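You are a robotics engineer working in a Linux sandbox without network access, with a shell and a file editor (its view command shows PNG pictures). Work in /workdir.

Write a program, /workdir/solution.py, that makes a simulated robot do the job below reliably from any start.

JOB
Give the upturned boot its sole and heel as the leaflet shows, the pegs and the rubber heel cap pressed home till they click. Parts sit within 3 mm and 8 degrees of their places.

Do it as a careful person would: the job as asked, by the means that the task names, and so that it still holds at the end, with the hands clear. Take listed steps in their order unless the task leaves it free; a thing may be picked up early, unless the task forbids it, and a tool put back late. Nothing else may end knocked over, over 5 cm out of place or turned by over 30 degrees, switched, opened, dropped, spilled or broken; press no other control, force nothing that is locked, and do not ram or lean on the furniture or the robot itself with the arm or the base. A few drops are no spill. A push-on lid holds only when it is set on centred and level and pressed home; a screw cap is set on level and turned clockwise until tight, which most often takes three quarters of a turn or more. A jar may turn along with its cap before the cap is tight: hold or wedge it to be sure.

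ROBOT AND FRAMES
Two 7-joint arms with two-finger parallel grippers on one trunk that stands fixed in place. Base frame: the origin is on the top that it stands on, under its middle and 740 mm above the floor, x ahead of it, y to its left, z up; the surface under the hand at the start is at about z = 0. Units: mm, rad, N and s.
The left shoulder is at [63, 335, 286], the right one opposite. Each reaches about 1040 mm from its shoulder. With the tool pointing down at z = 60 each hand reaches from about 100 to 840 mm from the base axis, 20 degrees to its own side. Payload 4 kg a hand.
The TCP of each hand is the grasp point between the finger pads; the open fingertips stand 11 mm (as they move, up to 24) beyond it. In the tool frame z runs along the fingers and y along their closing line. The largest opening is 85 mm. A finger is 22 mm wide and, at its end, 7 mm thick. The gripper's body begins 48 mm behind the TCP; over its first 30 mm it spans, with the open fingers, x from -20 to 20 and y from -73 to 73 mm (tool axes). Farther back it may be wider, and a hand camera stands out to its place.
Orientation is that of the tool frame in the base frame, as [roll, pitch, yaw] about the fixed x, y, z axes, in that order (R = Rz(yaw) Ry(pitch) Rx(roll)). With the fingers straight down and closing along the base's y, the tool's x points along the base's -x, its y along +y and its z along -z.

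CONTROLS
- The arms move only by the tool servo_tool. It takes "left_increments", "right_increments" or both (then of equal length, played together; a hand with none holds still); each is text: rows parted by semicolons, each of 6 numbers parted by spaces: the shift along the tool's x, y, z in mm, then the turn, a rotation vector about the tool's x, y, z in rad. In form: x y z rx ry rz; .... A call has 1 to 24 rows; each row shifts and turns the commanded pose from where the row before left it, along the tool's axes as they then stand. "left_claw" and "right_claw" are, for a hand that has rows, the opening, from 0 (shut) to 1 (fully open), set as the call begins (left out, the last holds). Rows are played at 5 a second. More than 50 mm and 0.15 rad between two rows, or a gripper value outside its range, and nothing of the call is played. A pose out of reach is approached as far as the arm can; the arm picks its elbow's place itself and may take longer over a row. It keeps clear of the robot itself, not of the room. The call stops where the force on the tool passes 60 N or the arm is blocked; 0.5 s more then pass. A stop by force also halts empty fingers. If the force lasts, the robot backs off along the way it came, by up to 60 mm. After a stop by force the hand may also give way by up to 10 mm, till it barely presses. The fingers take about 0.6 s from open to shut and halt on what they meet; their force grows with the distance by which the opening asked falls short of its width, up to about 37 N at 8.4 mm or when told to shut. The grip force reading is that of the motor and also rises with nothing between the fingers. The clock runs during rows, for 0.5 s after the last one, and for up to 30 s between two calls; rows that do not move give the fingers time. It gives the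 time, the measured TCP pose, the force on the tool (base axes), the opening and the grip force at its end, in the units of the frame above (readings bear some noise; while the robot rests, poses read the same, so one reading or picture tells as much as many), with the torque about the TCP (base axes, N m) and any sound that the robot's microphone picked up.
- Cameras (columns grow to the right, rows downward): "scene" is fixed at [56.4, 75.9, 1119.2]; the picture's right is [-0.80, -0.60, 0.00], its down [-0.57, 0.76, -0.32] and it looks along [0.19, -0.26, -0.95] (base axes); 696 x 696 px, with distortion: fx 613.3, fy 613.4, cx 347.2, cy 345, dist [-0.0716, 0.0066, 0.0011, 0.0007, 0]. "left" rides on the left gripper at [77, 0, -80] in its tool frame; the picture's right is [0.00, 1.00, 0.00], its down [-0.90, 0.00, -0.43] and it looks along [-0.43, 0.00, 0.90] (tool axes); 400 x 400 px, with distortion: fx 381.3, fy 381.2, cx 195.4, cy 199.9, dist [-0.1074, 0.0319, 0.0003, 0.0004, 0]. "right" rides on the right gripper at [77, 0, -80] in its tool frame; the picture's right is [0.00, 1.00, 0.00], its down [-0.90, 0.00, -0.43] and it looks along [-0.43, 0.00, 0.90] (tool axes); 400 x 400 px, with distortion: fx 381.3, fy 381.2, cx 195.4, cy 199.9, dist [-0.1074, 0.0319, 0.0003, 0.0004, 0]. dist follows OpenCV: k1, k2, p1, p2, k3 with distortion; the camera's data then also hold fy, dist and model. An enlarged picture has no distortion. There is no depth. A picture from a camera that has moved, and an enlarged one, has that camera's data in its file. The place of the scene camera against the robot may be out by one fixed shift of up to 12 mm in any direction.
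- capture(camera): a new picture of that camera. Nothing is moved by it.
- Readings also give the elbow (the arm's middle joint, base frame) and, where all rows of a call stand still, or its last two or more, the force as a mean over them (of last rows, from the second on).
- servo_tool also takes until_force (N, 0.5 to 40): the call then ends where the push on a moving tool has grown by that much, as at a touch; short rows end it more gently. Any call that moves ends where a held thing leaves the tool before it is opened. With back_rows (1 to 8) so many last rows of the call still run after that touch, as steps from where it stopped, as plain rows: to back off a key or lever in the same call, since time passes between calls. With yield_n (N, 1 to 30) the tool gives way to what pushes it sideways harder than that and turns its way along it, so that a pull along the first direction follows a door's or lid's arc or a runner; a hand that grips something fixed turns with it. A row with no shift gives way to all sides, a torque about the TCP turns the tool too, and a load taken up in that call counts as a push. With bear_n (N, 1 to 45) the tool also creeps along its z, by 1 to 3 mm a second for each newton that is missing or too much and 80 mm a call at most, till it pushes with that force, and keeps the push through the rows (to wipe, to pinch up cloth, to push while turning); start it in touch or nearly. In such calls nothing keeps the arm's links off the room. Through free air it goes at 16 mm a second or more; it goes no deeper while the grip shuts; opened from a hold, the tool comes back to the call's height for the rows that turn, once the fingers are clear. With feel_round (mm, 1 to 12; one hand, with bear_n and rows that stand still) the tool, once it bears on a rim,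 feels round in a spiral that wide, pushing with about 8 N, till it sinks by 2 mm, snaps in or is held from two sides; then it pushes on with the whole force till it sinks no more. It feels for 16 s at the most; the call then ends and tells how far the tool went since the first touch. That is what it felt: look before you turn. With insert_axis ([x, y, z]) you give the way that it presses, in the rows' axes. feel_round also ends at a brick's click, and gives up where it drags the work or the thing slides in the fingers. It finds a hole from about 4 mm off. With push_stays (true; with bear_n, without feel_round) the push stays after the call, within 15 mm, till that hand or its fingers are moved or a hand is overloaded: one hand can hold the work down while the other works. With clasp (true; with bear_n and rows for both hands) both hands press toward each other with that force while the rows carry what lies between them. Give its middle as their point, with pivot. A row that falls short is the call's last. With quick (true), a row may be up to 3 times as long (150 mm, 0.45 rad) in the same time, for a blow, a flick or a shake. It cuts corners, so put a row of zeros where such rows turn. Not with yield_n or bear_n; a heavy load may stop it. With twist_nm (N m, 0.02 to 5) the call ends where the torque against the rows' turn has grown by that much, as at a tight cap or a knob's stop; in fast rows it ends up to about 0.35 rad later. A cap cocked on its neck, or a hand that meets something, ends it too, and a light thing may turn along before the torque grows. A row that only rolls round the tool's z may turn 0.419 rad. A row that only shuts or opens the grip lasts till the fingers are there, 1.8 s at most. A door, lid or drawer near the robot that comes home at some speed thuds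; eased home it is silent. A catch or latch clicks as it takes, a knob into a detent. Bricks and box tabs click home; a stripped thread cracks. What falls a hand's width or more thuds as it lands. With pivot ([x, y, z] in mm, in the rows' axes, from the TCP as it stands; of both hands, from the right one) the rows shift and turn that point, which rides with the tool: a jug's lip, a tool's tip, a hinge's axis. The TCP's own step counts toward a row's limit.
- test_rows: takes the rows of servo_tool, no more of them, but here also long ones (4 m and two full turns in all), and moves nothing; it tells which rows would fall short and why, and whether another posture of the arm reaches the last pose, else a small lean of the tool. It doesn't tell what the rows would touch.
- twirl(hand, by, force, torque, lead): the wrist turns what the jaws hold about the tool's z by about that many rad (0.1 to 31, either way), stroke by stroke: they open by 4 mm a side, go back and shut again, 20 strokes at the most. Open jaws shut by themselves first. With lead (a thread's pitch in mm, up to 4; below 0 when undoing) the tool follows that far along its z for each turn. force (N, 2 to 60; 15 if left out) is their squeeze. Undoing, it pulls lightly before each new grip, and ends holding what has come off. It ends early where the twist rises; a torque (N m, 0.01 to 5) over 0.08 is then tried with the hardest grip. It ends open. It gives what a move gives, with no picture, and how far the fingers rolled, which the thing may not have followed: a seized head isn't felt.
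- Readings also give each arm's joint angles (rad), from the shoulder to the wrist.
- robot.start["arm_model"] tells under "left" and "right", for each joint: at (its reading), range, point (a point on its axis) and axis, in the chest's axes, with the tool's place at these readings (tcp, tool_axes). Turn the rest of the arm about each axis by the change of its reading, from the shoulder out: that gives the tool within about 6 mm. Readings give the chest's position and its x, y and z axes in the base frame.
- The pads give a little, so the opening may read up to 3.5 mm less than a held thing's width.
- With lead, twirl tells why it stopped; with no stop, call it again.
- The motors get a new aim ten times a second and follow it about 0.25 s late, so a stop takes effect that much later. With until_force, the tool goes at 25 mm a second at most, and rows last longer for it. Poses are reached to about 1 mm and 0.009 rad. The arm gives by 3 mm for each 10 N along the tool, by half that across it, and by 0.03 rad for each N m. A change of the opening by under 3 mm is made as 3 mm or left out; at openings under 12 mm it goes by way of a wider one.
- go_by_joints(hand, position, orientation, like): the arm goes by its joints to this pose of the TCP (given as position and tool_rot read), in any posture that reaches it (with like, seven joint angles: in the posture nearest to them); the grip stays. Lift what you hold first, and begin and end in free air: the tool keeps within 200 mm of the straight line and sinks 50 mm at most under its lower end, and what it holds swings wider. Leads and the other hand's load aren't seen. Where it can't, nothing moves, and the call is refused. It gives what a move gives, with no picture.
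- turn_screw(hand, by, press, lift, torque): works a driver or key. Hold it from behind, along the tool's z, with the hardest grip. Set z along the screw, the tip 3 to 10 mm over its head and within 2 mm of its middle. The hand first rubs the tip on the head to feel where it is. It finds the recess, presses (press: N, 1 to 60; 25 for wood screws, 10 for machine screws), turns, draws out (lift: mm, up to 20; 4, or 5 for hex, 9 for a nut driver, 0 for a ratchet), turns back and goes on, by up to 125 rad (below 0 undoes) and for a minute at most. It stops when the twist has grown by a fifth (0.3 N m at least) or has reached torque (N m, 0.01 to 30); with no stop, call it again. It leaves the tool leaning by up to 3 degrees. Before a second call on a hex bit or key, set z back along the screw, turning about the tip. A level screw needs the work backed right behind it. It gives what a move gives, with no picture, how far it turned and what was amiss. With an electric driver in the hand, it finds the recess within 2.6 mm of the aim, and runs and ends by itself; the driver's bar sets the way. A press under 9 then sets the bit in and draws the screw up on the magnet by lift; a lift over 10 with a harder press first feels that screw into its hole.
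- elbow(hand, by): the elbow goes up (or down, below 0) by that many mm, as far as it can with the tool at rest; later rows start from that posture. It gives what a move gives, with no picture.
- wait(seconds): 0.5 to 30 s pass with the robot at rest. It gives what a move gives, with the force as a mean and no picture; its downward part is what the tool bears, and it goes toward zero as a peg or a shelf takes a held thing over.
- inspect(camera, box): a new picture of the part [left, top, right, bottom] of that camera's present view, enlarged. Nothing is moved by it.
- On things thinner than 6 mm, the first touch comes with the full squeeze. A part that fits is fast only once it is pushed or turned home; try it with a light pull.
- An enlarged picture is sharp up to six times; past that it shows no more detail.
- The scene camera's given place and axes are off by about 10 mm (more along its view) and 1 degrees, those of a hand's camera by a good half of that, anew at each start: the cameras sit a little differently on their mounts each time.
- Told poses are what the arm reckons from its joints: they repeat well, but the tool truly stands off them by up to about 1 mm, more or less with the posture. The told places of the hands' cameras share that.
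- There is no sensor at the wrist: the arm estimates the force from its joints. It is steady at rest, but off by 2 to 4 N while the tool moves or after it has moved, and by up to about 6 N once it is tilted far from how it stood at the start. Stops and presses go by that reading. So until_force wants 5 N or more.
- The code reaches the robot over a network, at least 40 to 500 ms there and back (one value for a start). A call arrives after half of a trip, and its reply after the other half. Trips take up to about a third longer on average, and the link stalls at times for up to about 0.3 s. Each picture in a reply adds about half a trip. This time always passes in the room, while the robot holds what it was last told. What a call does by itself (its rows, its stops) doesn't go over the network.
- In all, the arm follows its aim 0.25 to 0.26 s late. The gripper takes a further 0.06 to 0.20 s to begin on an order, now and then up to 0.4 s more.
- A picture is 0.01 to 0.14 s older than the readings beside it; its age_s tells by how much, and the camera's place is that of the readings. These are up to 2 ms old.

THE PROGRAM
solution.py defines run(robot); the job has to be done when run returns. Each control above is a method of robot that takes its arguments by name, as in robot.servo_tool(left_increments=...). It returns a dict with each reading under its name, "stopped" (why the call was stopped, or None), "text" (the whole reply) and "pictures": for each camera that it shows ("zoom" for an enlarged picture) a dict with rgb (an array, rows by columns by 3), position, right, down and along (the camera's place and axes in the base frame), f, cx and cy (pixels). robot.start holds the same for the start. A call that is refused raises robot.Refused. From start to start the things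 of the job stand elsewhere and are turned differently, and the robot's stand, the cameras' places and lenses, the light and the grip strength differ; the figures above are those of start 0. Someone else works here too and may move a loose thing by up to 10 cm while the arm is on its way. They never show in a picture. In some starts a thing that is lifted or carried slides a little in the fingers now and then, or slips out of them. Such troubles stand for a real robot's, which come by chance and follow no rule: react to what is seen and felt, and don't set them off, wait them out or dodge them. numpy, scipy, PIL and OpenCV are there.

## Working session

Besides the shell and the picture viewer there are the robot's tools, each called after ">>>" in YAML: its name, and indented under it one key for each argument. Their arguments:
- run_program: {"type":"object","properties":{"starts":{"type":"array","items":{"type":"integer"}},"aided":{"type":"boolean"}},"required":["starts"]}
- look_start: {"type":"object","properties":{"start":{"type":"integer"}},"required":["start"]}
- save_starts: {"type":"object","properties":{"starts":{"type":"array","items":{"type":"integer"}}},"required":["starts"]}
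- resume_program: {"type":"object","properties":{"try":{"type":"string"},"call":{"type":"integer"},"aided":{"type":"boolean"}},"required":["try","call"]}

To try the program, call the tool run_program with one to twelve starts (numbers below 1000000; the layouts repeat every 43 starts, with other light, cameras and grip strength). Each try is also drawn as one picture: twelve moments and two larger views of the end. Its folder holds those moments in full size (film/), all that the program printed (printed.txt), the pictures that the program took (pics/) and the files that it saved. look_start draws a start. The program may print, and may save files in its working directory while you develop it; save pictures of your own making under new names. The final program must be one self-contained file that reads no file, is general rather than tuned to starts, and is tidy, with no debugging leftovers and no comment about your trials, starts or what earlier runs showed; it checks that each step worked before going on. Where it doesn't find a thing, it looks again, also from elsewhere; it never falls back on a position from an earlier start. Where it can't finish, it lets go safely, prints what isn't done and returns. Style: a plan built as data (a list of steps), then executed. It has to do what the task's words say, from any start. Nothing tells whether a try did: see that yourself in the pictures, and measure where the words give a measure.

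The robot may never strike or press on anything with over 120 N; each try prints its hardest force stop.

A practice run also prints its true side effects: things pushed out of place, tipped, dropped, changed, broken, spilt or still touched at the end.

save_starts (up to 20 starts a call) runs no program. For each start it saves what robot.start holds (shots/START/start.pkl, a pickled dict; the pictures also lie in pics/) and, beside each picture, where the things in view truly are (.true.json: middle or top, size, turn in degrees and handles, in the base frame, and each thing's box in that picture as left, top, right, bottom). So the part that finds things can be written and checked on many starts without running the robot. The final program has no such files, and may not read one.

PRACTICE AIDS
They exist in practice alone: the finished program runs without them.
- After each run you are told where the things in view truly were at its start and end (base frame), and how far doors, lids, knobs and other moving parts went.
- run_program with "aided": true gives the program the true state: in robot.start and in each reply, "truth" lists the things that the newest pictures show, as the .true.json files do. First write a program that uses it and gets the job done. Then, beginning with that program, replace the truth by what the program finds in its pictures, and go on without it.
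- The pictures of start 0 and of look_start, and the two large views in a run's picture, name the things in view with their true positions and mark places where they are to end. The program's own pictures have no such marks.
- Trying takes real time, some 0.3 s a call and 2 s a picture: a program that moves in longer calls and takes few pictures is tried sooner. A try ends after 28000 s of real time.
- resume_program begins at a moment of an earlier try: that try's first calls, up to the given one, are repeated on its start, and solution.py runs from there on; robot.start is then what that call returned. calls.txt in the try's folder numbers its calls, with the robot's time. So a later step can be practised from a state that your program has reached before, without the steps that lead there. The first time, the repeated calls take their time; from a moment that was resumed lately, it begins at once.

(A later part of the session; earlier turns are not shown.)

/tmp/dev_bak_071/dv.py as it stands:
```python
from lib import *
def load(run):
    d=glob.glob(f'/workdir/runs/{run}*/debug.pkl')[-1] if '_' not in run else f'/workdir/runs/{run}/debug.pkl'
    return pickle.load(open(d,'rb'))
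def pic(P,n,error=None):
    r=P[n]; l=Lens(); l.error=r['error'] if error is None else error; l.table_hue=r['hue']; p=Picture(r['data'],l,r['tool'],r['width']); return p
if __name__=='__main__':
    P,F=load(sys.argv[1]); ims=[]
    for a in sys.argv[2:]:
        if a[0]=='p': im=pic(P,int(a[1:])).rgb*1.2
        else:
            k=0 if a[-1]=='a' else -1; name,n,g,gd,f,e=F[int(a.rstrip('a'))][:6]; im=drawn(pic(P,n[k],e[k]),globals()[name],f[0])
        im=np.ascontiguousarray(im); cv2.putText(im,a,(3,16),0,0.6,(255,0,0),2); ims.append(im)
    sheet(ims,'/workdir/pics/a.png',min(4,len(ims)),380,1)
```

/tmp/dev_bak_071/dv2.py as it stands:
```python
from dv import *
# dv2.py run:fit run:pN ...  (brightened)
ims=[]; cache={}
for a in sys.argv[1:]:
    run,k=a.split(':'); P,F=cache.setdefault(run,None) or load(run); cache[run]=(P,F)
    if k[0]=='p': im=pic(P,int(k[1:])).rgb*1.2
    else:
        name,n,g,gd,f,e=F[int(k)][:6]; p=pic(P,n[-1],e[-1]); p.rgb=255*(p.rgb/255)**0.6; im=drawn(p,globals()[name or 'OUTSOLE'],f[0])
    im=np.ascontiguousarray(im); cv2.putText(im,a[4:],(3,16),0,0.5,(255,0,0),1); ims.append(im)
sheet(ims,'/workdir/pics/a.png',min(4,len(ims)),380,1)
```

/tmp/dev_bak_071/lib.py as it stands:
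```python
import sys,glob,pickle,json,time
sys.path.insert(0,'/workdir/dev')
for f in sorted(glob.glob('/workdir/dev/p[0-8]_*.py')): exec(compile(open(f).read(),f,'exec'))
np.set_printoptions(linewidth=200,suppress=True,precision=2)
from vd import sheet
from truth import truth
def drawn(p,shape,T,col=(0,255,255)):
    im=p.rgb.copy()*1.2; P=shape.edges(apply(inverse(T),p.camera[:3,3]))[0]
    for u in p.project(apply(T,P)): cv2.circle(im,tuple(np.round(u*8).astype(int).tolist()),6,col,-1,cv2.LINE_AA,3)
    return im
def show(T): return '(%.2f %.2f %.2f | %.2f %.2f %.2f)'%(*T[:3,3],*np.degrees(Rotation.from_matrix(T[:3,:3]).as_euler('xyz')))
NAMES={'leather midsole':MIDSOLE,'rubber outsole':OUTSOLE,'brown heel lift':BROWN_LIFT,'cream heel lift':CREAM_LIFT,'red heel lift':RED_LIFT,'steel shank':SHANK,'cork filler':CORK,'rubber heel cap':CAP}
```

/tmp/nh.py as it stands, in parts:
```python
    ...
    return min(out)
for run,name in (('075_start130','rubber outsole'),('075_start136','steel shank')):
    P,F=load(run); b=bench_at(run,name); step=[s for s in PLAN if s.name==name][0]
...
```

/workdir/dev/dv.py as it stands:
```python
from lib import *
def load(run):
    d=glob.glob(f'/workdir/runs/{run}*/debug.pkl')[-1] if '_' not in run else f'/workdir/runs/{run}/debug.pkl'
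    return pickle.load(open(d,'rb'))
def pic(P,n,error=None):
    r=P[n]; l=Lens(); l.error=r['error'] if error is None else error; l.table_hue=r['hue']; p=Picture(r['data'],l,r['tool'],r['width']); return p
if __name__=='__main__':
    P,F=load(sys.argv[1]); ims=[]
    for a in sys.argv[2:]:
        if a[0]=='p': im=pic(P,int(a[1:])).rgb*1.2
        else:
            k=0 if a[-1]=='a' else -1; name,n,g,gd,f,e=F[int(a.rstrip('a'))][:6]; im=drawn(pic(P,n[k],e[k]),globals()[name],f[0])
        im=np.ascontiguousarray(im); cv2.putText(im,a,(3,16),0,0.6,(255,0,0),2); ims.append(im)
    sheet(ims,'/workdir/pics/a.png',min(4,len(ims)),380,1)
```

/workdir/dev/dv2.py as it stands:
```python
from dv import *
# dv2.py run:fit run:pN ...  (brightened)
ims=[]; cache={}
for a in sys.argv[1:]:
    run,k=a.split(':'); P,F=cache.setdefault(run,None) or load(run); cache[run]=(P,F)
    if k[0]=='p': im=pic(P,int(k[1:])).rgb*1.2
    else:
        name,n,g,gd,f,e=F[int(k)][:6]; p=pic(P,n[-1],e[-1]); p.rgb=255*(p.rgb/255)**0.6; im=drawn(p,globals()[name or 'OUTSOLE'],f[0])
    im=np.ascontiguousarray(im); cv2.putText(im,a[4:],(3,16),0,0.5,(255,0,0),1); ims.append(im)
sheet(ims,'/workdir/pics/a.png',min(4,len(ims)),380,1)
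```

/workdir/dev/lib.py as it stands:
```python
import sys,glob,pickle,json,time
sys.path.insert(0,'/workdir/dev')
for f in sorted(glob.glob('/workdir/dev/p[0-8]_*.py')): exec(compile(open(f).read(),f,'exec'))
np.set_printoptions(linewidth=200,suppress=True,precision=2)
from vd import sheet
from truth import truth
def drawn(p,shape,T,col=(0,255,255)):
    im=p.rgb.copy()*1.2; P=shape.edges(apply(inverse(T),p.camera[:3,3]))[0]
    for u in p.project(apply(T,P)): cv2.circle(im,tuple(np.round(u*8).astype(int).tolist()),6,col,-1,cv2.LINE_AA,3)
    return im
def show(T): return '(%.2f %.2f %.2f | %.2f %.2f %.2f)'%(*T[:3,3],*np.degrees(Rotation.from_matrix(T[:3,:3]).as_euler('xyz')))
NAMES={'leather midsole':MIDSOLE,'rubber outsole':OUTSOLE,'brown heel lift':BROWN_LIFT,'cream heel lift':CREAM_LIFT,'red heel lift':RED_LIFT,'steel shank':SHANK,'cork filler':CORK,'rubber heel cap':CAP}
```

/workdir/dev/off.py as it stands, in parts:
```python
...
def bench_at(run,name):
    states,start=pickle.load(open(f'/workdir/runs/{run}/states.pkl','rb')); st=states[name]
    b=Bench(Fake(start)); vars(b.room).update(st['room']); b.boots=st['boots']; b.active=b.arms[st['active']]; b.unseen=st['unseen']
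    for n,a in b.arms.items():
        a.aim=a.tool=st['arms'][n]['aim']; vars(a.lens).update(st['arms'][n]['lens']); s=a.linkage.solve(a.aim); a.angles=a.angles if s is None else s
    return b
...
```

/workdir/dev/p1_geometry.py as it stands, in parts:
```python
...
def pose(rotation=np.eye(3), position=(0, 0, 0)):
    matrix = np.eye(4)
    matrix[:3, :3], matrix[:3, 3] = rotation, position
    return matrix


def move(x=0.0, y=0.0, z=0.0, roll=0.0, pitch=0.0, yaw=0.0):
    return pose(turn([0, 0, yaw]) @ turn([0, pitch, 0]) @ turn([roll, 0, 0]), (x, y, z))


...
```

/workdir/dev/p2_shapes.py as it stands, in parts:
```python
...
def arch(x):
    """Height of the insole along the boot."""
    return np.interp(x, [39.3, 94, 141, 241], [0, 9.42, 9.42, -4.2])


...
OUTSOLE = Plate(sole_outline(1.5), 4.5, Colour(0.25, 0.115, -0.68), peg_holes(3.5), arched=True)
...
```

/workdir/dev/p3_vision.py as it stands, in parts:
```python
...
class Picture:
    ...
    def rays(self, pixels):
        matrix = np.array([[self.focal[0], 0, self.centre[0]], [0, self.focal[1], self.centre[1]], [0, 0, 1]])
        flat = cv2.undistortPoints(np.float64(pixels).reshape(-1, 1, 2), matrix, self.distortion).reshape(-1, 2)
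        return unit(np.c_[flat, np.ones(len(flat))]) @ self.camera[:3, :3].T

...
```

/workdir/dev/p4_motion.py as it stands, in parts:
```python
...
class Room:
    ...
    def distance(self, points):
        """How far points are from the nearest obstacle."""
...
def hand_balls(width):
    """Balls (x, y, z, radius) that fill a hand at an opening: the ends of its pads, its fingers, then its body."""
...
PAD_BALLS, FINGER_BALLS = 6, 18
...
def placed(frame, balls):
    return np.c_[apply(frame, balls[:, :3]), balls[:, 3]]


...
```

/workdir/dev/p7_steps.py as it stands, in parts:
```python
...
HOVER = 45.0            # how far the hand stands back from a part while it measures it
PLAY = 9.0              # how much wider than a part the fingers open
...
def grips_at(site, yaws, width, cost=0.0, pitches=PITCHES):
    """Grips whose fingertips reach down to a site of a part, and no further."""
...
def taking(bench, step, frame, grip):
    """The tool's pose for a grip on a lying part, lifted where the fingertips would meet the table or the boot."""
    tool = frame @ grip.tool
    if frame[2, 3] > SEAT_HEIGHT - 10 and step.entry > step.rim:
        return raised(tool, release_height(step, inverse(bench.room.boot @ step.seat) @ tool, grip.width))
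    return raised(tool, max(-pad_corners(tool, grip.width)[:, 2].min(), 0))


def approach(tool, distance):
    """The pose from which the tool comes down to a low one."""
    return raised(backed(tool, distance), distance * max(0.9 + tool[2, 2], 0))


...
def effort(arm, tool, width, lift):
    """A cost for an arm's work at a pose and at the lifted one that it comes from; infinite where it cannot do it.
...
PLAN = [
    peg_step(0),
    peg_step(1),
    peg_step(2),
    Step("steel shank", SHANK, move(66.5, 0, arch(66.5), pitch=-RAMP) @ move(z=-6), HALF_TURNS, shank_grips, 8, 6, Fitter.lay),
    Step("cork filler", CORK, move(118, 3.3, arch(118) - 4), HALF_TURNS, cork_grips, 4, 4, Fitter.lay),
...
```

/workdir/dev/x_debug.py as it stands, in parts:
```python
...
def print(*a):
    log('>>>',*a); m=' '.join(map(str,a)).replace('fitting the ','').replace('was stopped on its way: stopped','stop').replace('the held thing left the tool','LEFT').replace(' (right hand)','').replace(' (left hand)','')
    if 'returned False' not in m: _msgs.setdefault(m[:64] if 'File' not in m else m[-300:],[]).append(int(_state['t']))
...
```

```bash
cd /workdir && cut -c1-190 runs/079_start136/log.txt | sed -E 's/ +/ /g; s/err \[[^]]*\]//' | grep -vE "opening': 85" | head -230 | awk '{k=$1} {print}' | cut -c1-150 | head -150
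```

```text
STEP steel shank call 8
 l reach t287 #10 [173.1 -43.3 116.4]  w0.0/32 F[ 0. 0. -1.] 
 fit0 SHANK p[8] (177.11 -8.04 9.31 | -0.03 -0.22 86.99) sup 0.91 moved [-1.78 -0.69 0.81 -0.02 -0.23 2.99]
 fit1 SHANK p[9] (177.94 -9.93 13.94 | -1.13 -3.38 86.53) sup 0.89 moved [-1.91 -0.91 4.63 -1.11 -3.15 -0.49]
 grip left (-0.00 -12.82 19.10 | 180.00 -60.00 90.00) pitch 60 cost 4.0 side 1 cpu 0.5
 l reach t302 #16 [228.7 -15.5 73.8]  w84.7/0 F[ 3. -1. 2.] 
 l line t304 #17 [228.7 -15.5 73.8]  w58.8/0 F[ 3. -0. 2.] {'opening': 59.0} 
 fit2 SHANK p[9, 10] (177.80 -9.41 11.72 | -27.90 -5.44 88.32) sup 0.37 moved [ 0.31 0.89 -2.4 -26.63 -2.46 1.21]
>>> shank: it does not lie where it was seen
 l reach t308 #20 [227.6 -40.2 126.6]  w58.8/0 F[-0. 0. 1.] 
 fit3 SHANK p[11] (177.23 -3.89 7.40 | -0.03 -0.03 87.54) sup 1.00 moved [ 2.54 1.96 -6.54 -0.03 -0.03 3.54]
 fit4 SHANK p[12] (176.52 -3.69 4.01 | -0.09 -0.13 87.54) sup 1.00 moved [ 0.16 0.72 -3.38 -0.06 -0.11 -0. ]
>>> steel shank: drag_out
 l line t314 #24 [227.6 -40.2 126.6]  w0.0/33 F[-0. 0. 1.] {'opening': 0.0} 
 l reach t316 #25 [221.1 -44.8 68.5]  w0.0/33 F[ 2. -0. 1.] 
 l line t318 #26 [199.3 -32.2 41.5]  w0.0/34 F[ 2. -1. -0.] {'until_force': 15.0} 
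 l line t322 #27 [188.4 -25.9 16. ]  w0.0/34 F[2. 0. 1.] {'until_force': 8.0} stopped in row 14 (left hand): the force on the tool changed by as mu
 l line t325 #28 [231.1 -50.5 22.1]  w0.0/34 F[ 0. -0. 4.] {'until_force': 15.0} 
 l line t326 #29 [263.8 -69.4 62.6]  w0.0/34 F[ 1. -1. -1.] 
>>> shank: no hand could take it where it lay
 l line t328 #30 [263.8 -69.4 97.6]  w0.0/34 F[ 1. -0. 1.] {'until_force': 15.0} 
 l reach t332 #31 [220.8 -42.4 129.8]  w0.0/34 F[-1. 1. 0.] 
 l reach t338 #34 [274.3 -87.9 142.8]  w85.0/0 F[ 0. 0. -1.] 
 l reach t351 #37 [ 63.2 -95.3 124.8]  w85.0/0 F[-1. -1. -0.] 
 l reach t357 #40 [318.8 55.6 143.1]  w85.0/0 F[ 1. -2. -0.] 
 l reach t362 #42 [205.6 22.5 279.7]  w85.0/0 F[ 1. -0. 1.] 
 l reach t366 #44 [ 246.5 -245.3 279.4]  w85.0/0 F[-0. 0. 1.] 
 route left 5 cpu 0.5
 l reach t379 #50 [ 45.3 142.1 296.1]  w85.0/0 F[ 0. -1. 2.] 
 l reach t385 #53 [111.4 -77.3 124.7]  w85.0/0 F[-1. -1. 1.] 
 l reach t388 #55 [189.3 -36.8 141.8]  w85.0/0 F[0. 0. 1.] 
 fit5 SHANK p[21] (179.00 -8.05 15.65 | -0.08 -0.20 83.93) sup 1.00 moved [ 0.81 0.05 -1.35 -0.08 -0.2 -0.08]
 fit6 SHANK p[22] (178.71 -7.42 14.27 | -0.58 -1.34 83.69) sup 0.95 moved [ 0.56 0.36 -1.38 -0.5 -1.15 -0.24]
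 grip right (-0.00 -12.82 19.10 | 180.00 -60.00 90.00) pitch 60 cost 4.0 side 1 cpu 0.4
 l reach t393 #58 [389.2 140. 660. ]  w85.0/0 F[1. 1. 2.] 
 r reach t412 #61 [229.7 -14.1 74. ]  w85.0/0 F[-2. 1. -1.] 
 r line t414 #62 [229.7 -14.1 74. ]  w58.8/0 F[-0. 1. -0.] {'opening': 59.0} 
 fit7 SHANK p[22, 23] (167.58 -5.68 -7.50 | -20.44 -8.41 81.76) sup 0.37 moved [ -0.15 11.99 -21.77 -20. -6.63 -3.2 ]
>>> shank: it does not lie where it was seen
 l reach t422 #64 [320.9 260.1 330. ]  w85.0/0 F[ 0. -0. 1.] 
 r reach t425 #65 [288.4 -81.2 141.3]  w59.1/0 F[ 1. 1. -0.] 
 r reach t431 #68 [148.6 73.2 294.6]  w84.7/0 F[ 1. -0. -1.] 
 r reach t440 #70 [241.3 41. 126.3]  w84.7/0 F[ 1. -1. -0.] 
 fit8 SHANK p[26] (186.96 1.86 18.39 | 0.08 -0.13 90.87) sup 0.80 moved [ 4.23 -1.08 1.39 0.08 -0.13 0.87]
 fit9 SHANK p[26] (181.90 -4.20 13.07 | 6.21 -14.25 76.73) sup 0.98 moved [ -2.23 3.91 -3.99 4.5 -14.88 -12.42]
 fit10 SHANK p[27] (177.14 -5.36 8.11 | 7.27 -12.86 78.49) sup 1.00 moved [-3.33 3.84 -4.71 1.47 1.57 1.54]
>>> steel shank: drag_out
 r reach t445 #73 [ 460.1 -330. 400. ]  w85.0/0 F[1. 0. 0.] 
 l line t448 #74 [320.9 260.1 330. ]  w0.0/32 F[ 0. -0. 1.] {'opening': 0.0} 
 l reach t456 #75 [222.5 -31.8 72.6]  w0.0/32 F[ 1. -1. 0.] 
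 l line t459 #76 [200.7 -19.2 45.6]  w0.0/32 F[ 0. -0. -1.] {'until_force': 15.0} 
 l line t462 #77 [189.8 -13. 20.1]  w0.0/32 F[ 2. -1. 2.] {'until_force': 8.0} stopped in row 14 (left hand): the force on the tool changed by as
 l line t465 #78 [215.7 -53.9 25.6]  w0.0/32 F[ 0. -1. -1.] {'until_force': 15.0} 
 l line t466 #79 [248.4 -72.8 66.1]  w0.0/32 F[ 1. 1. -1.] 
>>> shank: no hand could take it where it lay
 l line t469 #80 [248.4 -72.8 101.1]  w0.0/32 F[ 1. -1. 0.] {'until_force': 15.0} 
 r reach t475 #81 [ 427.2 -428.4 660. ]  w84.7/0 F[1. 1. 2.] 
 l reach t478 #82 [275.1 -87.9 143.6]  w0.0/32 F[-0. 1. -1.] 
 l reach t484 #85 [ 107.6 -135.2 296.2]  w84.7/0 F[-0. 0. 0.] 
 l reach t488 #87 [153.6 94.9 296.2]  w84.7/0 F[ 2. -1. 1.] 
 l reach t494 #89 [227.9 81.4 129.6]  w84.7/0 F[1. 0. 1.] 
 fit11 SHANK p[31] (177.08 -0.89 7.36 | -0.01 0.00 81.98) sup 0.82 moved [-5.01 1.28 -9.64 -0.01 0. -2.02]
 fit12 SHANK p[32] (176.38 -2.50 3.82 | 0.00 -0.06 82.12) sup 0.78 moved [-1.69 0.48 -3.55 0.02 -0.06 0.14]
>>> steel shank: drag_out
 l line t498 #92 [227.9 81.4 129.6]  w0.0/30 F[-1. -0. 1.] {'opening': 0.0} 
 l reach t505 #95 [219.5 -43.5 68.3]  w0.0/30 F[ 0. -0. -1.] 
 l line t507 #96 [197.8 -30.9 41.3]  w0.0/30 F[ 1. -1. 1.] {'until_force': 15.0} 
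 l line t510 #97 [186.9 -24.6 15.8]  w0.0/30 F[ 2. -0. 1.] {'until_force': 8.0} stopped in row 14 (left hand): the force on the tool changed by as
 l line t513 #98 [229.7 -49.3 22.4]  w0.0/30 F[-1. -0. 4.] {'until_force': 15.0} 
 l line t515 #99 [262.4 -68.2 62.9]  w0.0/30 F[1. 0. 0.] 
>>> shank: no hand could take it where it lay
 l line t517 #100 [262.4 -68.2 97.9]  w0.0/30 F[ 1. 0. -0.] {'until_force': 15.0} 
 l reach t525 #101 [275. -87.5 142.5]  w0.0/30 F[-1. -1. 1.] 
 l reach t531 #104 [233.7 85.5 296.2]  w85.0/0 F[ 2. -0. 1.] 
 r reach t535 #106 [ 342.9 -612.8 400. ]  w85.0/0 F[ 2. -0. 0.] 
 l reach t537 #107 [133.7 -44.5 278.2]  w85.0/0 F[2. 1. 0.] 
 l reach t542 #109 [ 172.3 -262.6 296.1]  w85.0/0 F[-1. -1. 1.] 
 l reach t545 #111 [461.9 -77.4 296.6]  w85.0/0 F[ 1. -1. 1.] 
 l reach t550 #113 [ 40.1 155.5 296.4]  w85.0/0 F[ 1. -1. 2.] 
 l reach t556 #116 [-23.6 124.4 124.3]  w85.0/0 F[-0. 0. 1.] 
>>> refused
 REFUSED the left arm refused a move: it found no way there; nothing moved (-23.80 124.70 190.20 | -179.98 19.82 150.06) [ 2.34 0.03 -0.08 2.33 0.41 0
>>> refused
 REFUSED the left arm refused a move: it found no way there; nothing moved (-103.50 69.40 229.70 | -178.53 10.71 167.07) [ 2.26 0.14 -0.05 2. 0.21 1.0
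 l line t563 #120 [-177.3 6.9 279.7]  w85.0/0 F[ 0. -0. 1.] left hand out of reach, approached as far as the arm can: row 4 (row 4: the
 l line t564 #121 [-177.3 6.9 279.7]  w85.0/0 F[ 1. -0. 1.] left hand out of reach, approached as far as the arm can: row 1 (row 1: the
 l reach t564 #121 [-177.3 6.9 279.7]  w85.0/0 F[ 1. -0. 1.] left hand out of reach, approached as far as the arm can: row 1 (row 1: th
>>> shank: the left hand did not get where it was sent
 route left None cpu 2.6
 l reach t564 #121 [266.2 -54.2 143.6]  w85.0/0 F[ 1. -0. 1.] left hand out of reach, approached as far as the arm can: row 1 (row 1:
 route left 10 cpu 1.7
>>> refused
 REFUSED the left arm refused a move: it found no way there; nothing moved (-132.90 44.00 249.90 | -178.71 6.47 172.29) [ 2.22 0.18 -0.04 1.86 0.13 1.
>>> refused
 REFUSED the left arm refused a move: it found no way there; nothing moved (-132.90 44.00 249.90 | -178.71 6.47 172.29) [ 2.22 0.18 -0.04 1.86 0.13 1.
 l line t576 #122 [-132.9 44. 350. ]  w85.0/0 F[-0. -0. 0.] left hand out of reach, approached as far as the arm can: row 1 (row 1: the arm w
 l line t577 #123 [-132.9 44. 350. ]  w85.0/0 F[-0. -0. 0.] left hand out of reach, approached as far as the arm can: row 1 (row 1: the arm w
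 l reach t577 #123 [275.2 -55.2 143.6]  w85.0/0 F[-0. -0. 0.] left hand out of reach, approached as far as the arm can: row 1 (row 1:
>>> shank: the left hand did not get where it was sent
 route left None cpu 2.3
 l reach t577 #123 [266.2 -54.2 143.6]  w85.0/0 F[-0. -0. 0.] left hand out of reach, approached as far as the arm can: row 1 (row 1:
 route left 7 cpu 2.5
 l reach t609 #130 [275.2 -55.2 143.6]  w85.0/0 F[1. 0. 2.] 
 l reach t615 #132 [199.9 23.8 279. ]  w85.0/0 F[-1. 0. 0.] 
 l reach t621 #135 [110. 218.1 125.2]  w85.0/0 F[ 1. -1. -0.] 
 l reach t628 #139 [ 65. -88.8 125.2]  w85.0/0 F[-1. -0. -0.] 
 l reach t634 #141 [ 50.8 -167.3 295.8]  w85.0/0 F[ 1. -0. 2.] 
 l reach t638 #143 [328.8 61.3 660. ]  w85.0/0 F[ 1. -1. 2.] 
 r reach t642 #144 [ 286.4 -256.8 294.5]  w85.0/0 F[3. 0. 0.] 
 l reach t646 #146 [130. 69.2 330. ]  w85.0/0 F[ 0. -1. 1.] 
 r reach t650 #147 [459.7 33.8 294.5]  w85.0/0 F[2. 2. 0.] 
 r reach t653 #149 [ 479. -126.3 141.4]  w85.0/0 F[3. 1. 2.] 
 l reach t657 #151 [389.2 140. 660. ]  w85.0/0 F[ 0. -0. 2.] 
 r reach t661 #152 [ 91.4 155.6 280.2]  w85.0/0 F[2. 0. 1.] 
 route right None cpu 2.2
 r reach t661 #153 [-117.6 -76.3 280.3]  w85.0/0 F[2. 0. 1.] 
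 route right None cpu 1.8
 r reach t661 #153 [-224.1 33.3 233.2]  w85.0/0 F[2. 0. 1.] 
 route right None cpu 2.4
 r reach t661 #153 [-224.5 -58.3 233.2]  w85.0/0 F[2. 0. 1.] 
 route right 13 cpu 2.4
 r reach t707 #166 [-179.1 -137.9 233.2]  w85.0/0 F[2. 0. 2.] 
 l reach t712 #168 [282.2 244.4 296.5]  w85.0/0 F[-0. -0. 2.] 
 l reach t716 #170 [338.6 60.6 142.9]  w85.0/0 F[-0. -0. 1.] 
 route right None cpu 4.4
 r reach t707 #171 [ 97.9 -532.3 232.4]  w85.0/0 F[2. 0. 2.] 
 route right None cpu 4.7
 r reach t707 #171 [ 5.8 -531.5 232.4]  w85.0/0 F[2. 0. 2.] 
 r reach t729 #172 [ -4.2 -192.7 176. ]  w85.0/0 F[ 1. -0. 1.] 
 route right None cpu 4.1
 r reach t729 #173 [ -35.5 -424.3 294.9]  w85.0/0 F[ 1. -0. 1.] 
 r reach t736 #174 [ -79.6 -245.4 232.9]  w85.0/0 F[ 0. -0. -1.] 
 r reach t740 #176 [-170.7 -263.3 141.4]  w85.0/0 F[2. 1. 0.] 
 route right None cpu 4.3
 r reach t740 #177 [ 210.1 -500.5 294.8]  w85.0/0 F[2. 1. 0.] 
 route right 8 cpu 2.2
 r reach t783 #185 [ 213.6 -499.7 294.8]  w85.0/0 F[-0. 0. 0.] 
 r reach t787 #187 [ 245. -585.4 141.3]  w85.0/0 F[-1. 1. -0.] 
 r reach t790 #189 [ 177. -664.8 141.2]  w84.7/0 F[ 1. 0. -1.] 
 fit13 SHANK p[57] (181.80 -723.39 55.25 | 0.01 0.01 136.03) sup 0.49 moved [ 6.88 -2.16 38.25 0.01 0.01 -1.97]
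 fit14 SHANK p[57] (183.17 -724.16 61.94 | 0.95 -34.36 133.70) sup 0.58 moved [ 4.5 -2.46 44.68 -0.37 -34.38 -3.89]
 fit15 SHANK p[57] (184.55 -725.60 60.89 | 3.23 -26.88 134.22) sup 0.63 moved [ 2.67 10.64 42.48 -14.58 -27.18 1.11]
 fit16 SHANK p[57] (187.54 -728.83 22.85 | -9.04 -1.07 131.84) sup 0.32 moved [-1.04 -3.36 5.07 8.09 0.36 -6.24]
 fit17 SHANK p[57] (183.40 -726.04 42.05 | 9.17 25.51 136.71) sup 0.38 moved [-3.01 -1.51 25.12 9.63 8.21 -1.87]
 fit18 SHANK p[57] (186.48 -728.42 40.21 | 18.73 -19.20 134.70) sup 0.48 moved [ 6.37 -2. 22.16 17.69 -2.5 -2.77]
 fit19 SHANK p[57] (171.83 -716.77 26.93 | -0.00 0.03 133.35) sup 0.52 moved [-6.14 0.91 9.93 -0. 0.03 -4.65]
 fit20 SHANK p[57] (167.16 -711.50 22.34 | 5.51 74.28 140.47) sup 0.75 moved [ 2.3 0.03 4.25 3.12 74.3 -1.46]
 fit21 SHANK p[57] (167.69 -712.11 22.67 | 5.84 72.46 139.30) sup 0.71 moved [ 1.48 1.45 4.39 -10.61 71.35 -13.39]
 fit22 SHANK p[57] (172.25 -713.15 0.72 | 7.85 51.95 164.61) sup 0.34 moved [ -2.89 3.34 -16.62 10.92 48.79 28.81]
 fit23 SHANK p[57] (169.87 -715.18 15.58 | 2.12 28.42 132.86) sup 0.51 moved [-2.31 0.92 -2.39 4.11 11.14 -4.95]
```

View /workdir/runs/079_start136/film.png

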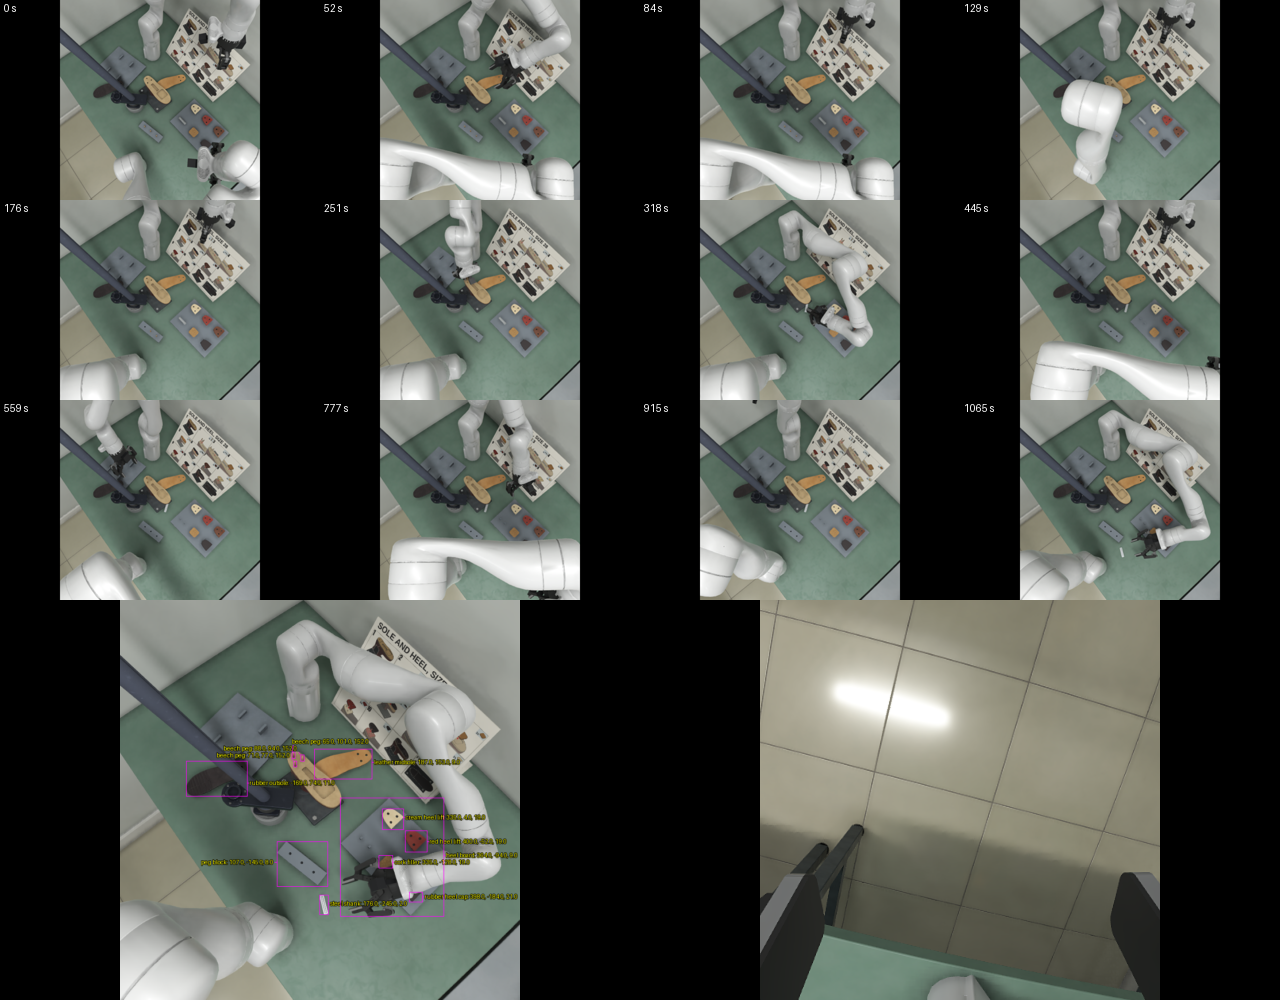

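```bash
cd /workdir && cut -c1-190 runs/080_start130/log.txt | sed -E 's/ +/ /g; s/err \[[^]]*\]//' | grep -vE "opening': 85" | cut -c1-130 | head -64; cd dev; python3 dv2.py 079_start136:1 079_start136:2 079_start136:4 079_start136:10 079_start136:7 079_start136:12 080_start130:0 080_start130:p12
```

```text
STEP rubber outsole call 13
 l reach t380 #14 [427.2 428.4 660. ]  w85.1/0 F[2. 1. 0.] 
 r reach t382 #15 [160. 58.2 208.4]  w85.1/0 F[ 1. -1. -0.] 
 fit0 OUTSOLE p[13] (238.00 93.03 9.88 | -2.75 5.48 -168.87) sup 0.94 moved [ 0.34 -0.75 1.61 -2.7 5.5 -0.74]
 fit1 OUTSOLE p[14] (237.95 93.04 10.09 | -1.20 5.45 -168.84) sup 0.99 moved [ 0.03 -0.29 0.27 1.54 -0.03 0.03]
>>> rubber outsole: drag_out
 r line t387 #18 [160. 58.2 208.4]  w0.0/35 F[ 1. -1. -0.] {'opening': 0.0} 
 r reach t390 #19 [159.5 76.5 83.3]  w0.0/35 F[ 2. -0. 2.] 
 r line t392 #20 [159.5 76.5 53.3]  w0.0/36 F[-1. -0. 1.] {'until_force': 15.0} 
 r line t395 #21 [159.5 76.5 26.3]  w0.0/36 F[ 0. -1. 2.] {'until_force': 8.0} stopped in row 10 (right hand): the force on the to
 r line t397 #22 [120.5 99. 38.3]  w0.0/35 F[ 0. -0. 1.] {'until_force': 15.0} 
 r line t399 #23 [120.5 99. 83.3]  w0.0/35 F[-1. -0. -1.] 
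>>> rubber outsole: no hand could take it where it lay
 r reach t401 #24 [124.3 78.2 210.5]  w0.0/36 F[ 0. 0. -2.] 
 fit2 OUTSOLE p[15] (237.96 93.11 10.90 | -1.25 5.19 -168.94) sup 0.95 moved [ 1.05 0.39 1.17 -1.2 5.2 -0.88]
 fit3 OUTSOLE p[16] (237.71 93.16 11.67 | -1.56 5.70 -168.86) sup 0.98 moved [ 0.26 0.06 0.08 -0.32 0.5 0.09]
>>> rubber outsole: drag_out
 r line t408 #28 [124.3 78.2 210.5]  w0.0/23 F[-1. -1. -2.] {'opening': 0.0} 
 r reach t409 #29 [159.2 76.6 84.5]  w0.0/23 F[-1. 1. 2.] 
 r line t411 #30 [159.2 76.6 54.5]  w0.0/23 F[ 0. -1. 0.] {'until_force': 15.0} 
 r line t414 #31 [159.2 76.6 27.5]  w0.0/23 F[-1. -3. 2.] {'until_force': 8.0} stopped in row 11 (right hand): the force on the to
 r line t417 #32 [120.2 99.1 37.9]  w0.0/23 F[1. 1. 2.] {'until_force': 15.0} 
 r line t418 #33 [120.2 99.1 82.9]  w0.0/23 F[-1. -2. -1.] 
>>> rubber outsole: no hand could take it where it lay
 r reach t420 #34 [124.3 78.7 211.6]  w0.0/23 F[-0. 0. -0.] 
 fit4 OUTSOLE p[17] (237.64 93.19 11.16 | -0.85 5.47 -168.92) sup 0.98 moved [ 1.14 0.32 -0.17 -0.81 5.48 -0.88]
 fit5 OUTSOLE p[18] (237.84 93.16 10.81 | -0.23 5.32 -168.93) sup 0.98 moved [-0.18 -0.05 -0.16 0.62 -0.15 -0. ]
>>> rubber outsole: drag_out
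 r line t427 #38 [124.3 78.7 211.6]  w0.0/35 F[-0. 0. -0.] {'opening': 0.0} 
 r reach t429 #39 [159.3 77. 84.2]  w0.0/34 F[-0. -1. 1.] 
 r line t430 #40 [159.3 77. 54.2]  w0.0/35 F[-1. -3. 2.] {'until_force': 15.0} 
 r line t433 #41 [159.3 77. 27.2]  w0.0/35 F[-1. 1. 3.] {'until_force': 8.0} stopped in row 10 (right hand): the force on the tool
 r line t436 #42 [120.3 99.5 37.8]  w0.0/35 F[-0. 2. 2.] {'until_force': 15.0} 
 r line t437 #43 [120.3 99.5 82.8]  w0.0/35 F[-0. -0. 0.] 
>>> rubber outsole: no hand could take it where it lay
 r reach t439 #44 [124.4 79.1 211.1]  w0.0/36 F[-0. -1. -1.] 
 fit6 OUTSOLE p[19] (237.56 93.05 10.33 | -1.00 5.01 -169.00) sup 0.97 moved [-0.85 -0.77 -0.06 -0.96 5.02 -0.96]
 fit7 OUTSOLE p[20] (237.43 93.17 10.88 | -0.30 5.41 -168.88) sup 0.99 moved [ 0.13 -0.1 0.02 0.69 0.39 0.13]
 grip right (144.49 1.78 28.98 | 180.00 -38.64 0.00) pitch 45 cost 9.0 side 1 cpu 1.0
 l reach t445 #48 [328.8 598.7 660. ]  w85.1/0 F[ 2. -2. -0.] 
 r reach t452 #49 [118.2 67.6 66.6]  w85.1/0 F[-0. -1. -1.] 
 r line t454 #50 [118.2 67.6 66.6]  w68.0/0 F[-1. -1. -1.] {'opening': 67.5} 
 fit8 OUTSOLE p[20, 21] (237.21 93.85 11.18 | 0.10 5.82 -168.76) sup 0.97 moved [ 0.14 -0.63 -0.26 0.39 0.41 0.11]
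 r line t456 #52 [106.4 66.1 47. ]  w68.0/0 F[1. 1. 2.] {'until_force': 15.0} 
 r line t458 #53 [93.7 63.6 25.4]  w68.0/0 F[ 0. -0. 2.] {'until_force': 8.0} 
 r line t460 #54 [93.7 63.6 25.4]  w39.1/6 F[-1. -1. 2.] {'opening': 38.5} 
 r line t462 #55 [93.7 63.6 25.4]  w67.6/0 F[ 0. -1. 1.] {'opening': 67.5} 
 r line t463 #56 [106.4 66.1 47. ]  w67.6/0 F[-1. -1. 0.] 
>>> rubber outsole: it yields, and has to be taken by its middle
 r line t465 #57 [106.4 66.1 82. ]  w67.6/0 F[ 0. -1. -0.] {'until_force': 15.0} 
 l reach t468 #58 [427.2 428.4 660. ]  w85.1/0 F[0. 0. 0.] 
 r reach t471 #60 [178.6 84.7 211.3]  w67.6/0 F[-1. -1. 1.] 
 fit9 OUTSOLE p[22] (238.31 93.23 8.53 | 1.08 3.71 -169.10) sup 0.87 moved [-0.58 -1.76 0.05 1.11 3.7 -1.14]
 fit10 OUTSOLE p[22] (85.05 57.70 12.25 | -30.58 3.84 11.80) sup 0.46 moved [ 3.26 4.04 1.61 -30.56 3.8 0.83]
 fit11 OUTSOLE p[22] (237.30 90.92 -18.36 | 2.55 -8.61 -169.93) sup 0.64 moved [-5.14 -1.05 -8.78 2.11 8.53 -2.07]
 fit12 OUTSOLE p[22] (86.07 65.12 -30.46 | -36.87 -9.09 5.94) sup 0.47 moved [ -3.95 4.19 -23.99 -38.15 9.73 -3.1 ]
 fit13 OUTSOLE p[22] (238.28 93.22 8.67 | 1.04 3.80 -169.11) sup 0.87 moved [ -0.53 -1.75 -0.11 1.24 -13.4 -0.97]
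 fit14 OUTSOLE p[22] (85.61 55.12 38.10 | -26.28 21.40 14.28) sup 0.58 moved [ -0.44 4.04 3.6 -27.02 3.65 3.08]
 fit15 None p[22] (237.72 93.32 9.47 | 0.65 1.67 -168.34) sup 0.62 moved [ -0.31 -0.33 -10.02 0.66 1.67 -0.35]
 fit16 None p[22] (81.20 64.52 -3.23 | -19.16 -6.79 12.73) sup 0.53 moved [ -0.25 3.01 -10.62 -19.1 -6.84 -0.42]
 fit17 None p[22] (237.70 93.33 9.47 | 0.59 1.45 -168.31) sup 0.60 moved [-3.14 -0.3 -9.2 0.54 18.64 -0.4 ]
 fit18 None p[22] (90.98 62.05 43.60 | 36.57 12.60 10.25) sup 0.55 moved [ 9.08 -2.46 6.8 35.66 28.19 -11.21]
 fit19 None p[22] (239.02 93.56 7.04 | -0.65 5.64 -168.98) sup 0.66 moved [ 3.22 -1.22 -17.76 -0.45 -11.55 -1.02]
 fit20 None p[22] (96.71 62.55 74.45 | -5.77 30.88 14.49) sup 0.47 moved [-2.78 0.28 16.85 -6.76 13.56 2.96]
```

View /workdir/pics/a.png

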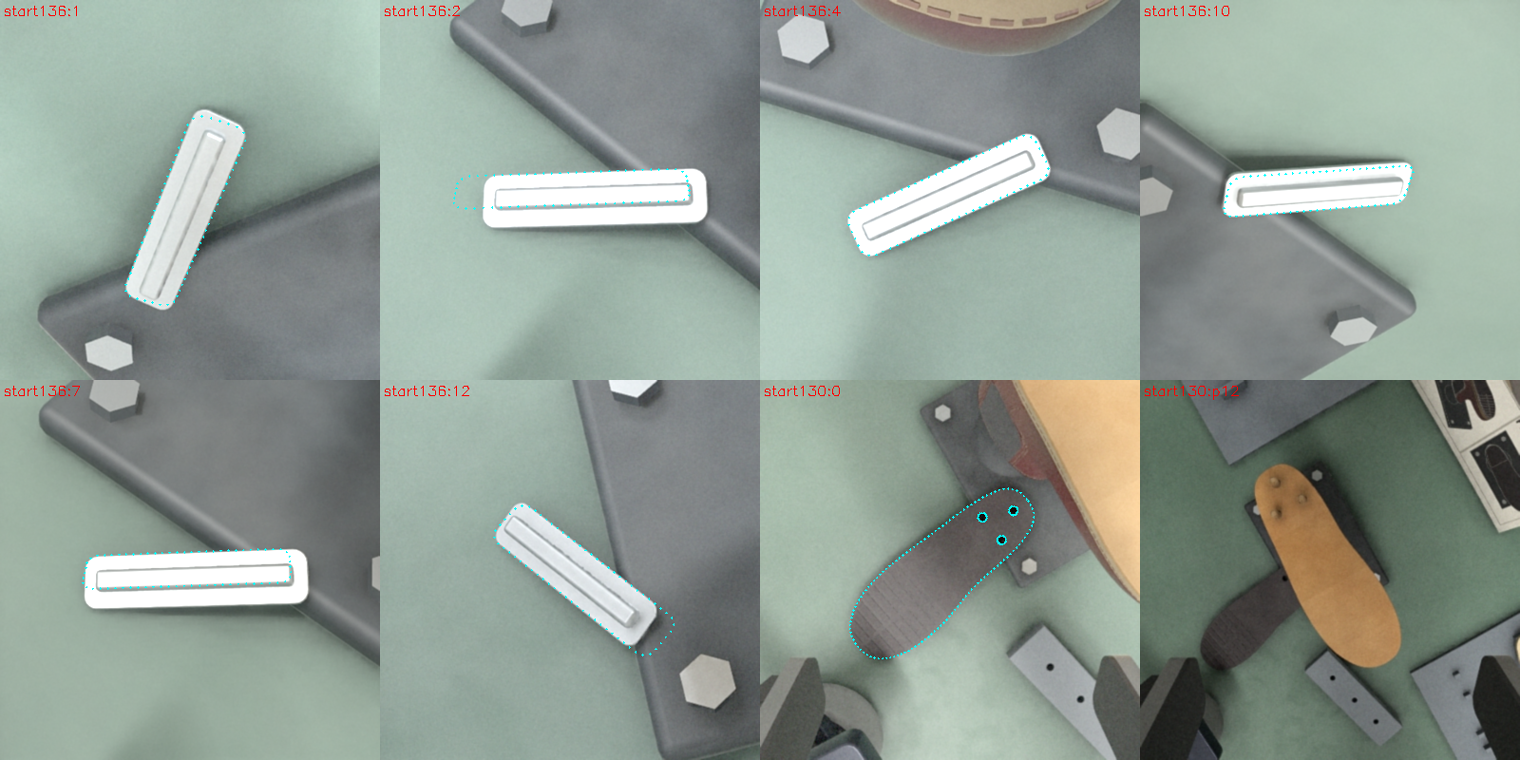

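```bash
cd /workdir/dev && cat off.py; cat /tmp/nh.py; cat > /tmp/scan.py <<'EOF'
from off import *
b=bench_at('075_start130','rubber outsole')
b=b[0] if isinstance(b,tuple) else b
frame=pose(Rotation.from_euler('xyz',[-0.8,5.45,-168.84],degrees=True).as_matrix(),[237.8,93.1,10.8])
step=PLAN[6]; res=[]
import lib
for x in range(6,160,6):
  rim=OUTSOLE.points[OUTSOLE.walls>0]; sides=rim[np.abs(rim[:,0]-x)<7.7,1]
  low,mid,high=arch(x+np.array([-11,0,11])); site=move(x,(sides.max()+sides.min())/2,mid-1.5,pitch=np.arctan2(low-high,22))
  for skew in (0,-12,12):
   for g in grips_at(site,(skew,180+skew),np.ptp(sides),pitches=range(-50,62,5)):
    tool=taking(b,step,frame,g); lift=approach(tool,HOVER)
    gaps=[ (b.room.distance(p[:,:3])-p[:,3])[PAD_BALLS:].min() for p in (placed(t,hand_balls(g.width+PLAY)) for t in (tool,lift))]
    floor=(lambda p:(p[:,2]-p[:,3])[PAD_BALLS:].min())(placed(tool,hand_balls(g.width+PLAY)))
    if min(gaps)>0 and floor>1.5:
        res.append((round(min(gaps),1),x,skew,g.pitch,round(g.tool[0,0]),[round(effort(a,tool,g.width+PLAY,lift),1) for a in (b.left,b.right)]))
for r in sorted(res,reverse=True)[:70]:
    if min(r[-1])<99: print(str(r).replace('np.float64',''))
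EOF
PYTHONPATH=.:$PYTHONPATH python3 /tmp/scan.py
```

```text
from dv import *
class Fake:
    class Refused(Exception): pass
    def __init__(s,start): s.start=start
def bench_at(run,name):
    states,start=pickle.load(open(f'/workdir/runs/{run}/states.pkl','rb')); st=states[name]
    b=Bench(Fake(start)); vars(b.room).update(st['room']); b.boots=st['boots']; b.active=b.arms[st['active']]; b.unseen=st['unseen']
    for n,a in b.arms.items():
        a.aim=a.tool=st['arms'][n]['aim']; vars(a.lens).update(st['arms'][n]['lens']); s=a.linkage.solve(a.aim); a.angles=a.angles if s is None else s
    return b
def put(a,tool,width=None):
    a.aim=a.tool=tool; a.angles=a.linkage.solve(tool); a.width=width or a.width
from off import *
import sys
def why(arm,tool,width,lift):
    if tool[2,2]>=0.2: return 'up'
    a=arm.solve(tool); b=None if a is None else arm.solve(lift)
    if b is None: return 'ik'
    if np.abs(a-b).max()>0.6: return 'jump'
    out=[]
    for fr,j in ((lift,b),(tool,a)):
        g=arm.gaps(arm.balls(j,width,fr,loaded=False),floor=0,alone=True)[:,PAD_BALLS:]; k=np.unravel_index(g.argmin(),g.shape); out.append((round(g.min()),int(k[0]),int(k[1]+PAD_BALLS)))
    return min(out)
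for run,name in (('075_start130','rubber outsole'),('075_start136','steel shank')):
    P,F=load(run); b=bench_at(run,name); step=[s for s in PLAN if s.name==name][0]
    frame=F[-1][4][0]; print(run,show(frame)); found=Sighting(step.shape,1,frame,None,[])
    res=[]
    for cost,grip in grip_choices(step,found,frame):
        tool=taking(b,step,frame,grip)
        for arm in b.arms.values():
            w=why(arm,tool,grip.width+PLAY,approach(tool,HOVER))
            if not isinstance(w,str): res.append((w,arm.name,grip.pitch,grip.tool[:3,3].round(),round(grip.width),round(np.degrees(grip.slant)),np.degrees(roll_pitch_yaw(tool)).round()))
    for r in sorted(res,key=lambda r:-r[0][0])[:6]: print('  ',*r)
((13.3), 78, -12, -15, 1, [inf, (2.7)])
((13.1), 72, -12, -15, 1, [inf, (2.7)])
((12.3), 84, -12, -10, 1, [(2.8), (2.7)])
((10.5), 78, -12, -10, 1, [(3.1), (3.0)])
((10.2), 90, -12, 0, 1, [(3.0), (3.0)])
((10.1), 60, -12, -20, 1, [inf, (4.3)])
((9.9), 84, -12, -15, 1, [inf, (3.3)])
((9.8), 90, -12, -10, 1, [(3.4), (3.2)])
((9.6), 90, -12, -5, 1, [(3.2), (3.1)])
((9.1), 84, -12, -5, 1, [(3.2), (3.1)])
((7.4), 96, -12, -5, 1, [(3.7), (3.5)])
((7.2), 96, -12, 5, 1, [(3.6), (3.6)])
((7.2), 96, -12, 0, 1, [(3.5), (3.4)])
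((7.2), 66, -12, -15, 1, [inf, (3.7)])
((6.5), 156, 12, 50, 1, [(4.8), (4.2)])
((5.9), 96, -12, 10, 1, [(3.7), (3.6)])
((5.5), 102, -12, 15, 1, [(4.2), (4.1)])
((5.2), 102, -12, 5, -1, [(4.2), (4.2)])
((5.0), 96, -12, -10, 1, [(4.1), inf])
((4.8), 102, -12, 0, 1, [(4.0), (3.9)])
((4.8), 90, -12, 5, 1, [(4.2), (4.1)])
((4.6), 108, -12, 0, -1, [(4.1), (4.0)])
((4.6), 72, -12, -10, 1, [(4.1), (4.0)])
((4.4), 102, -12, 5, 1, [(3.9), (3.9)])
((4.3), 54, -12, -20, 1, [inf, (4.3)])
((4.1), 102, -12, 10, 1, [(4.2), (4.2)])
((4.1), 90, 12, 15, -1, [(4.6), inf])
((3.6), 114, 12, -10, -1, [(4.2), (3.9)])
((3.4), 108, 12, -5, -1, [(4.1), (3.9)])
((3.3), 114, -12, -5, -1, [(4.0), (4.0)])
((3.3), 102, 12, 0, -1, [(4.3), (4.0)])
((3.2), 102, -12, -5, 1, [(4.2), (4.1)])
((3.1), 150, 12, 50, 1, [(5.3), (4.3)])
((3.0), 108, -12, 20, 1, [(4.5), (4.5)])
((3.0), 108, -12, 0, 1, [(4.4), (4.2)])
((3.0), 96, 0, 10, -1, [(4.7), inf])
((2.9), 144, 12, 45, 1, [(4.6), (3.6)])
((2.8), 78, 0, -5, 1, [(4.2), (4.2)])
((2.7), 138, 12, 40, 1, [(4.9), (4.0)])
((2.6), 108, -12, 5, 1, [(4.2), (4.2)])
((2.6), 60, 12, -15, 1, [(4.5), (4.6)])
((2.5), 96, -12, 10, -1, [(4.8), inf])
((2.4), 132, 12, 35, 1, [(5.1), (4.3)])
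((2.4), 78, -12, -5, 1, [(4.3), (4.2)])
((2.3), 120, -12, 25, 1, [(5.0), (4.9)])
((2.3), 108, -12, 10, 1, [(4.5), (4.4)])
((2.2), 138, 12, -25, -1, [(4.7), (4.2)])
((2.2), 126, 12, -15, -1, [(4.6), (4.2)])
((2.2), 84, 0, 0, 1, [(4.5), (4.5)])
((2.1), 144, 12, -30, -1, [inf, (4.1)])
((2.0), 108, -12, 15, 1, [(4.8), (4.7)])
((1.9), 150, 12, -35, -1, [inf, (3.8)])
((1.9), 72, 0, -10, 1, [(4.5), (4.5)])
```

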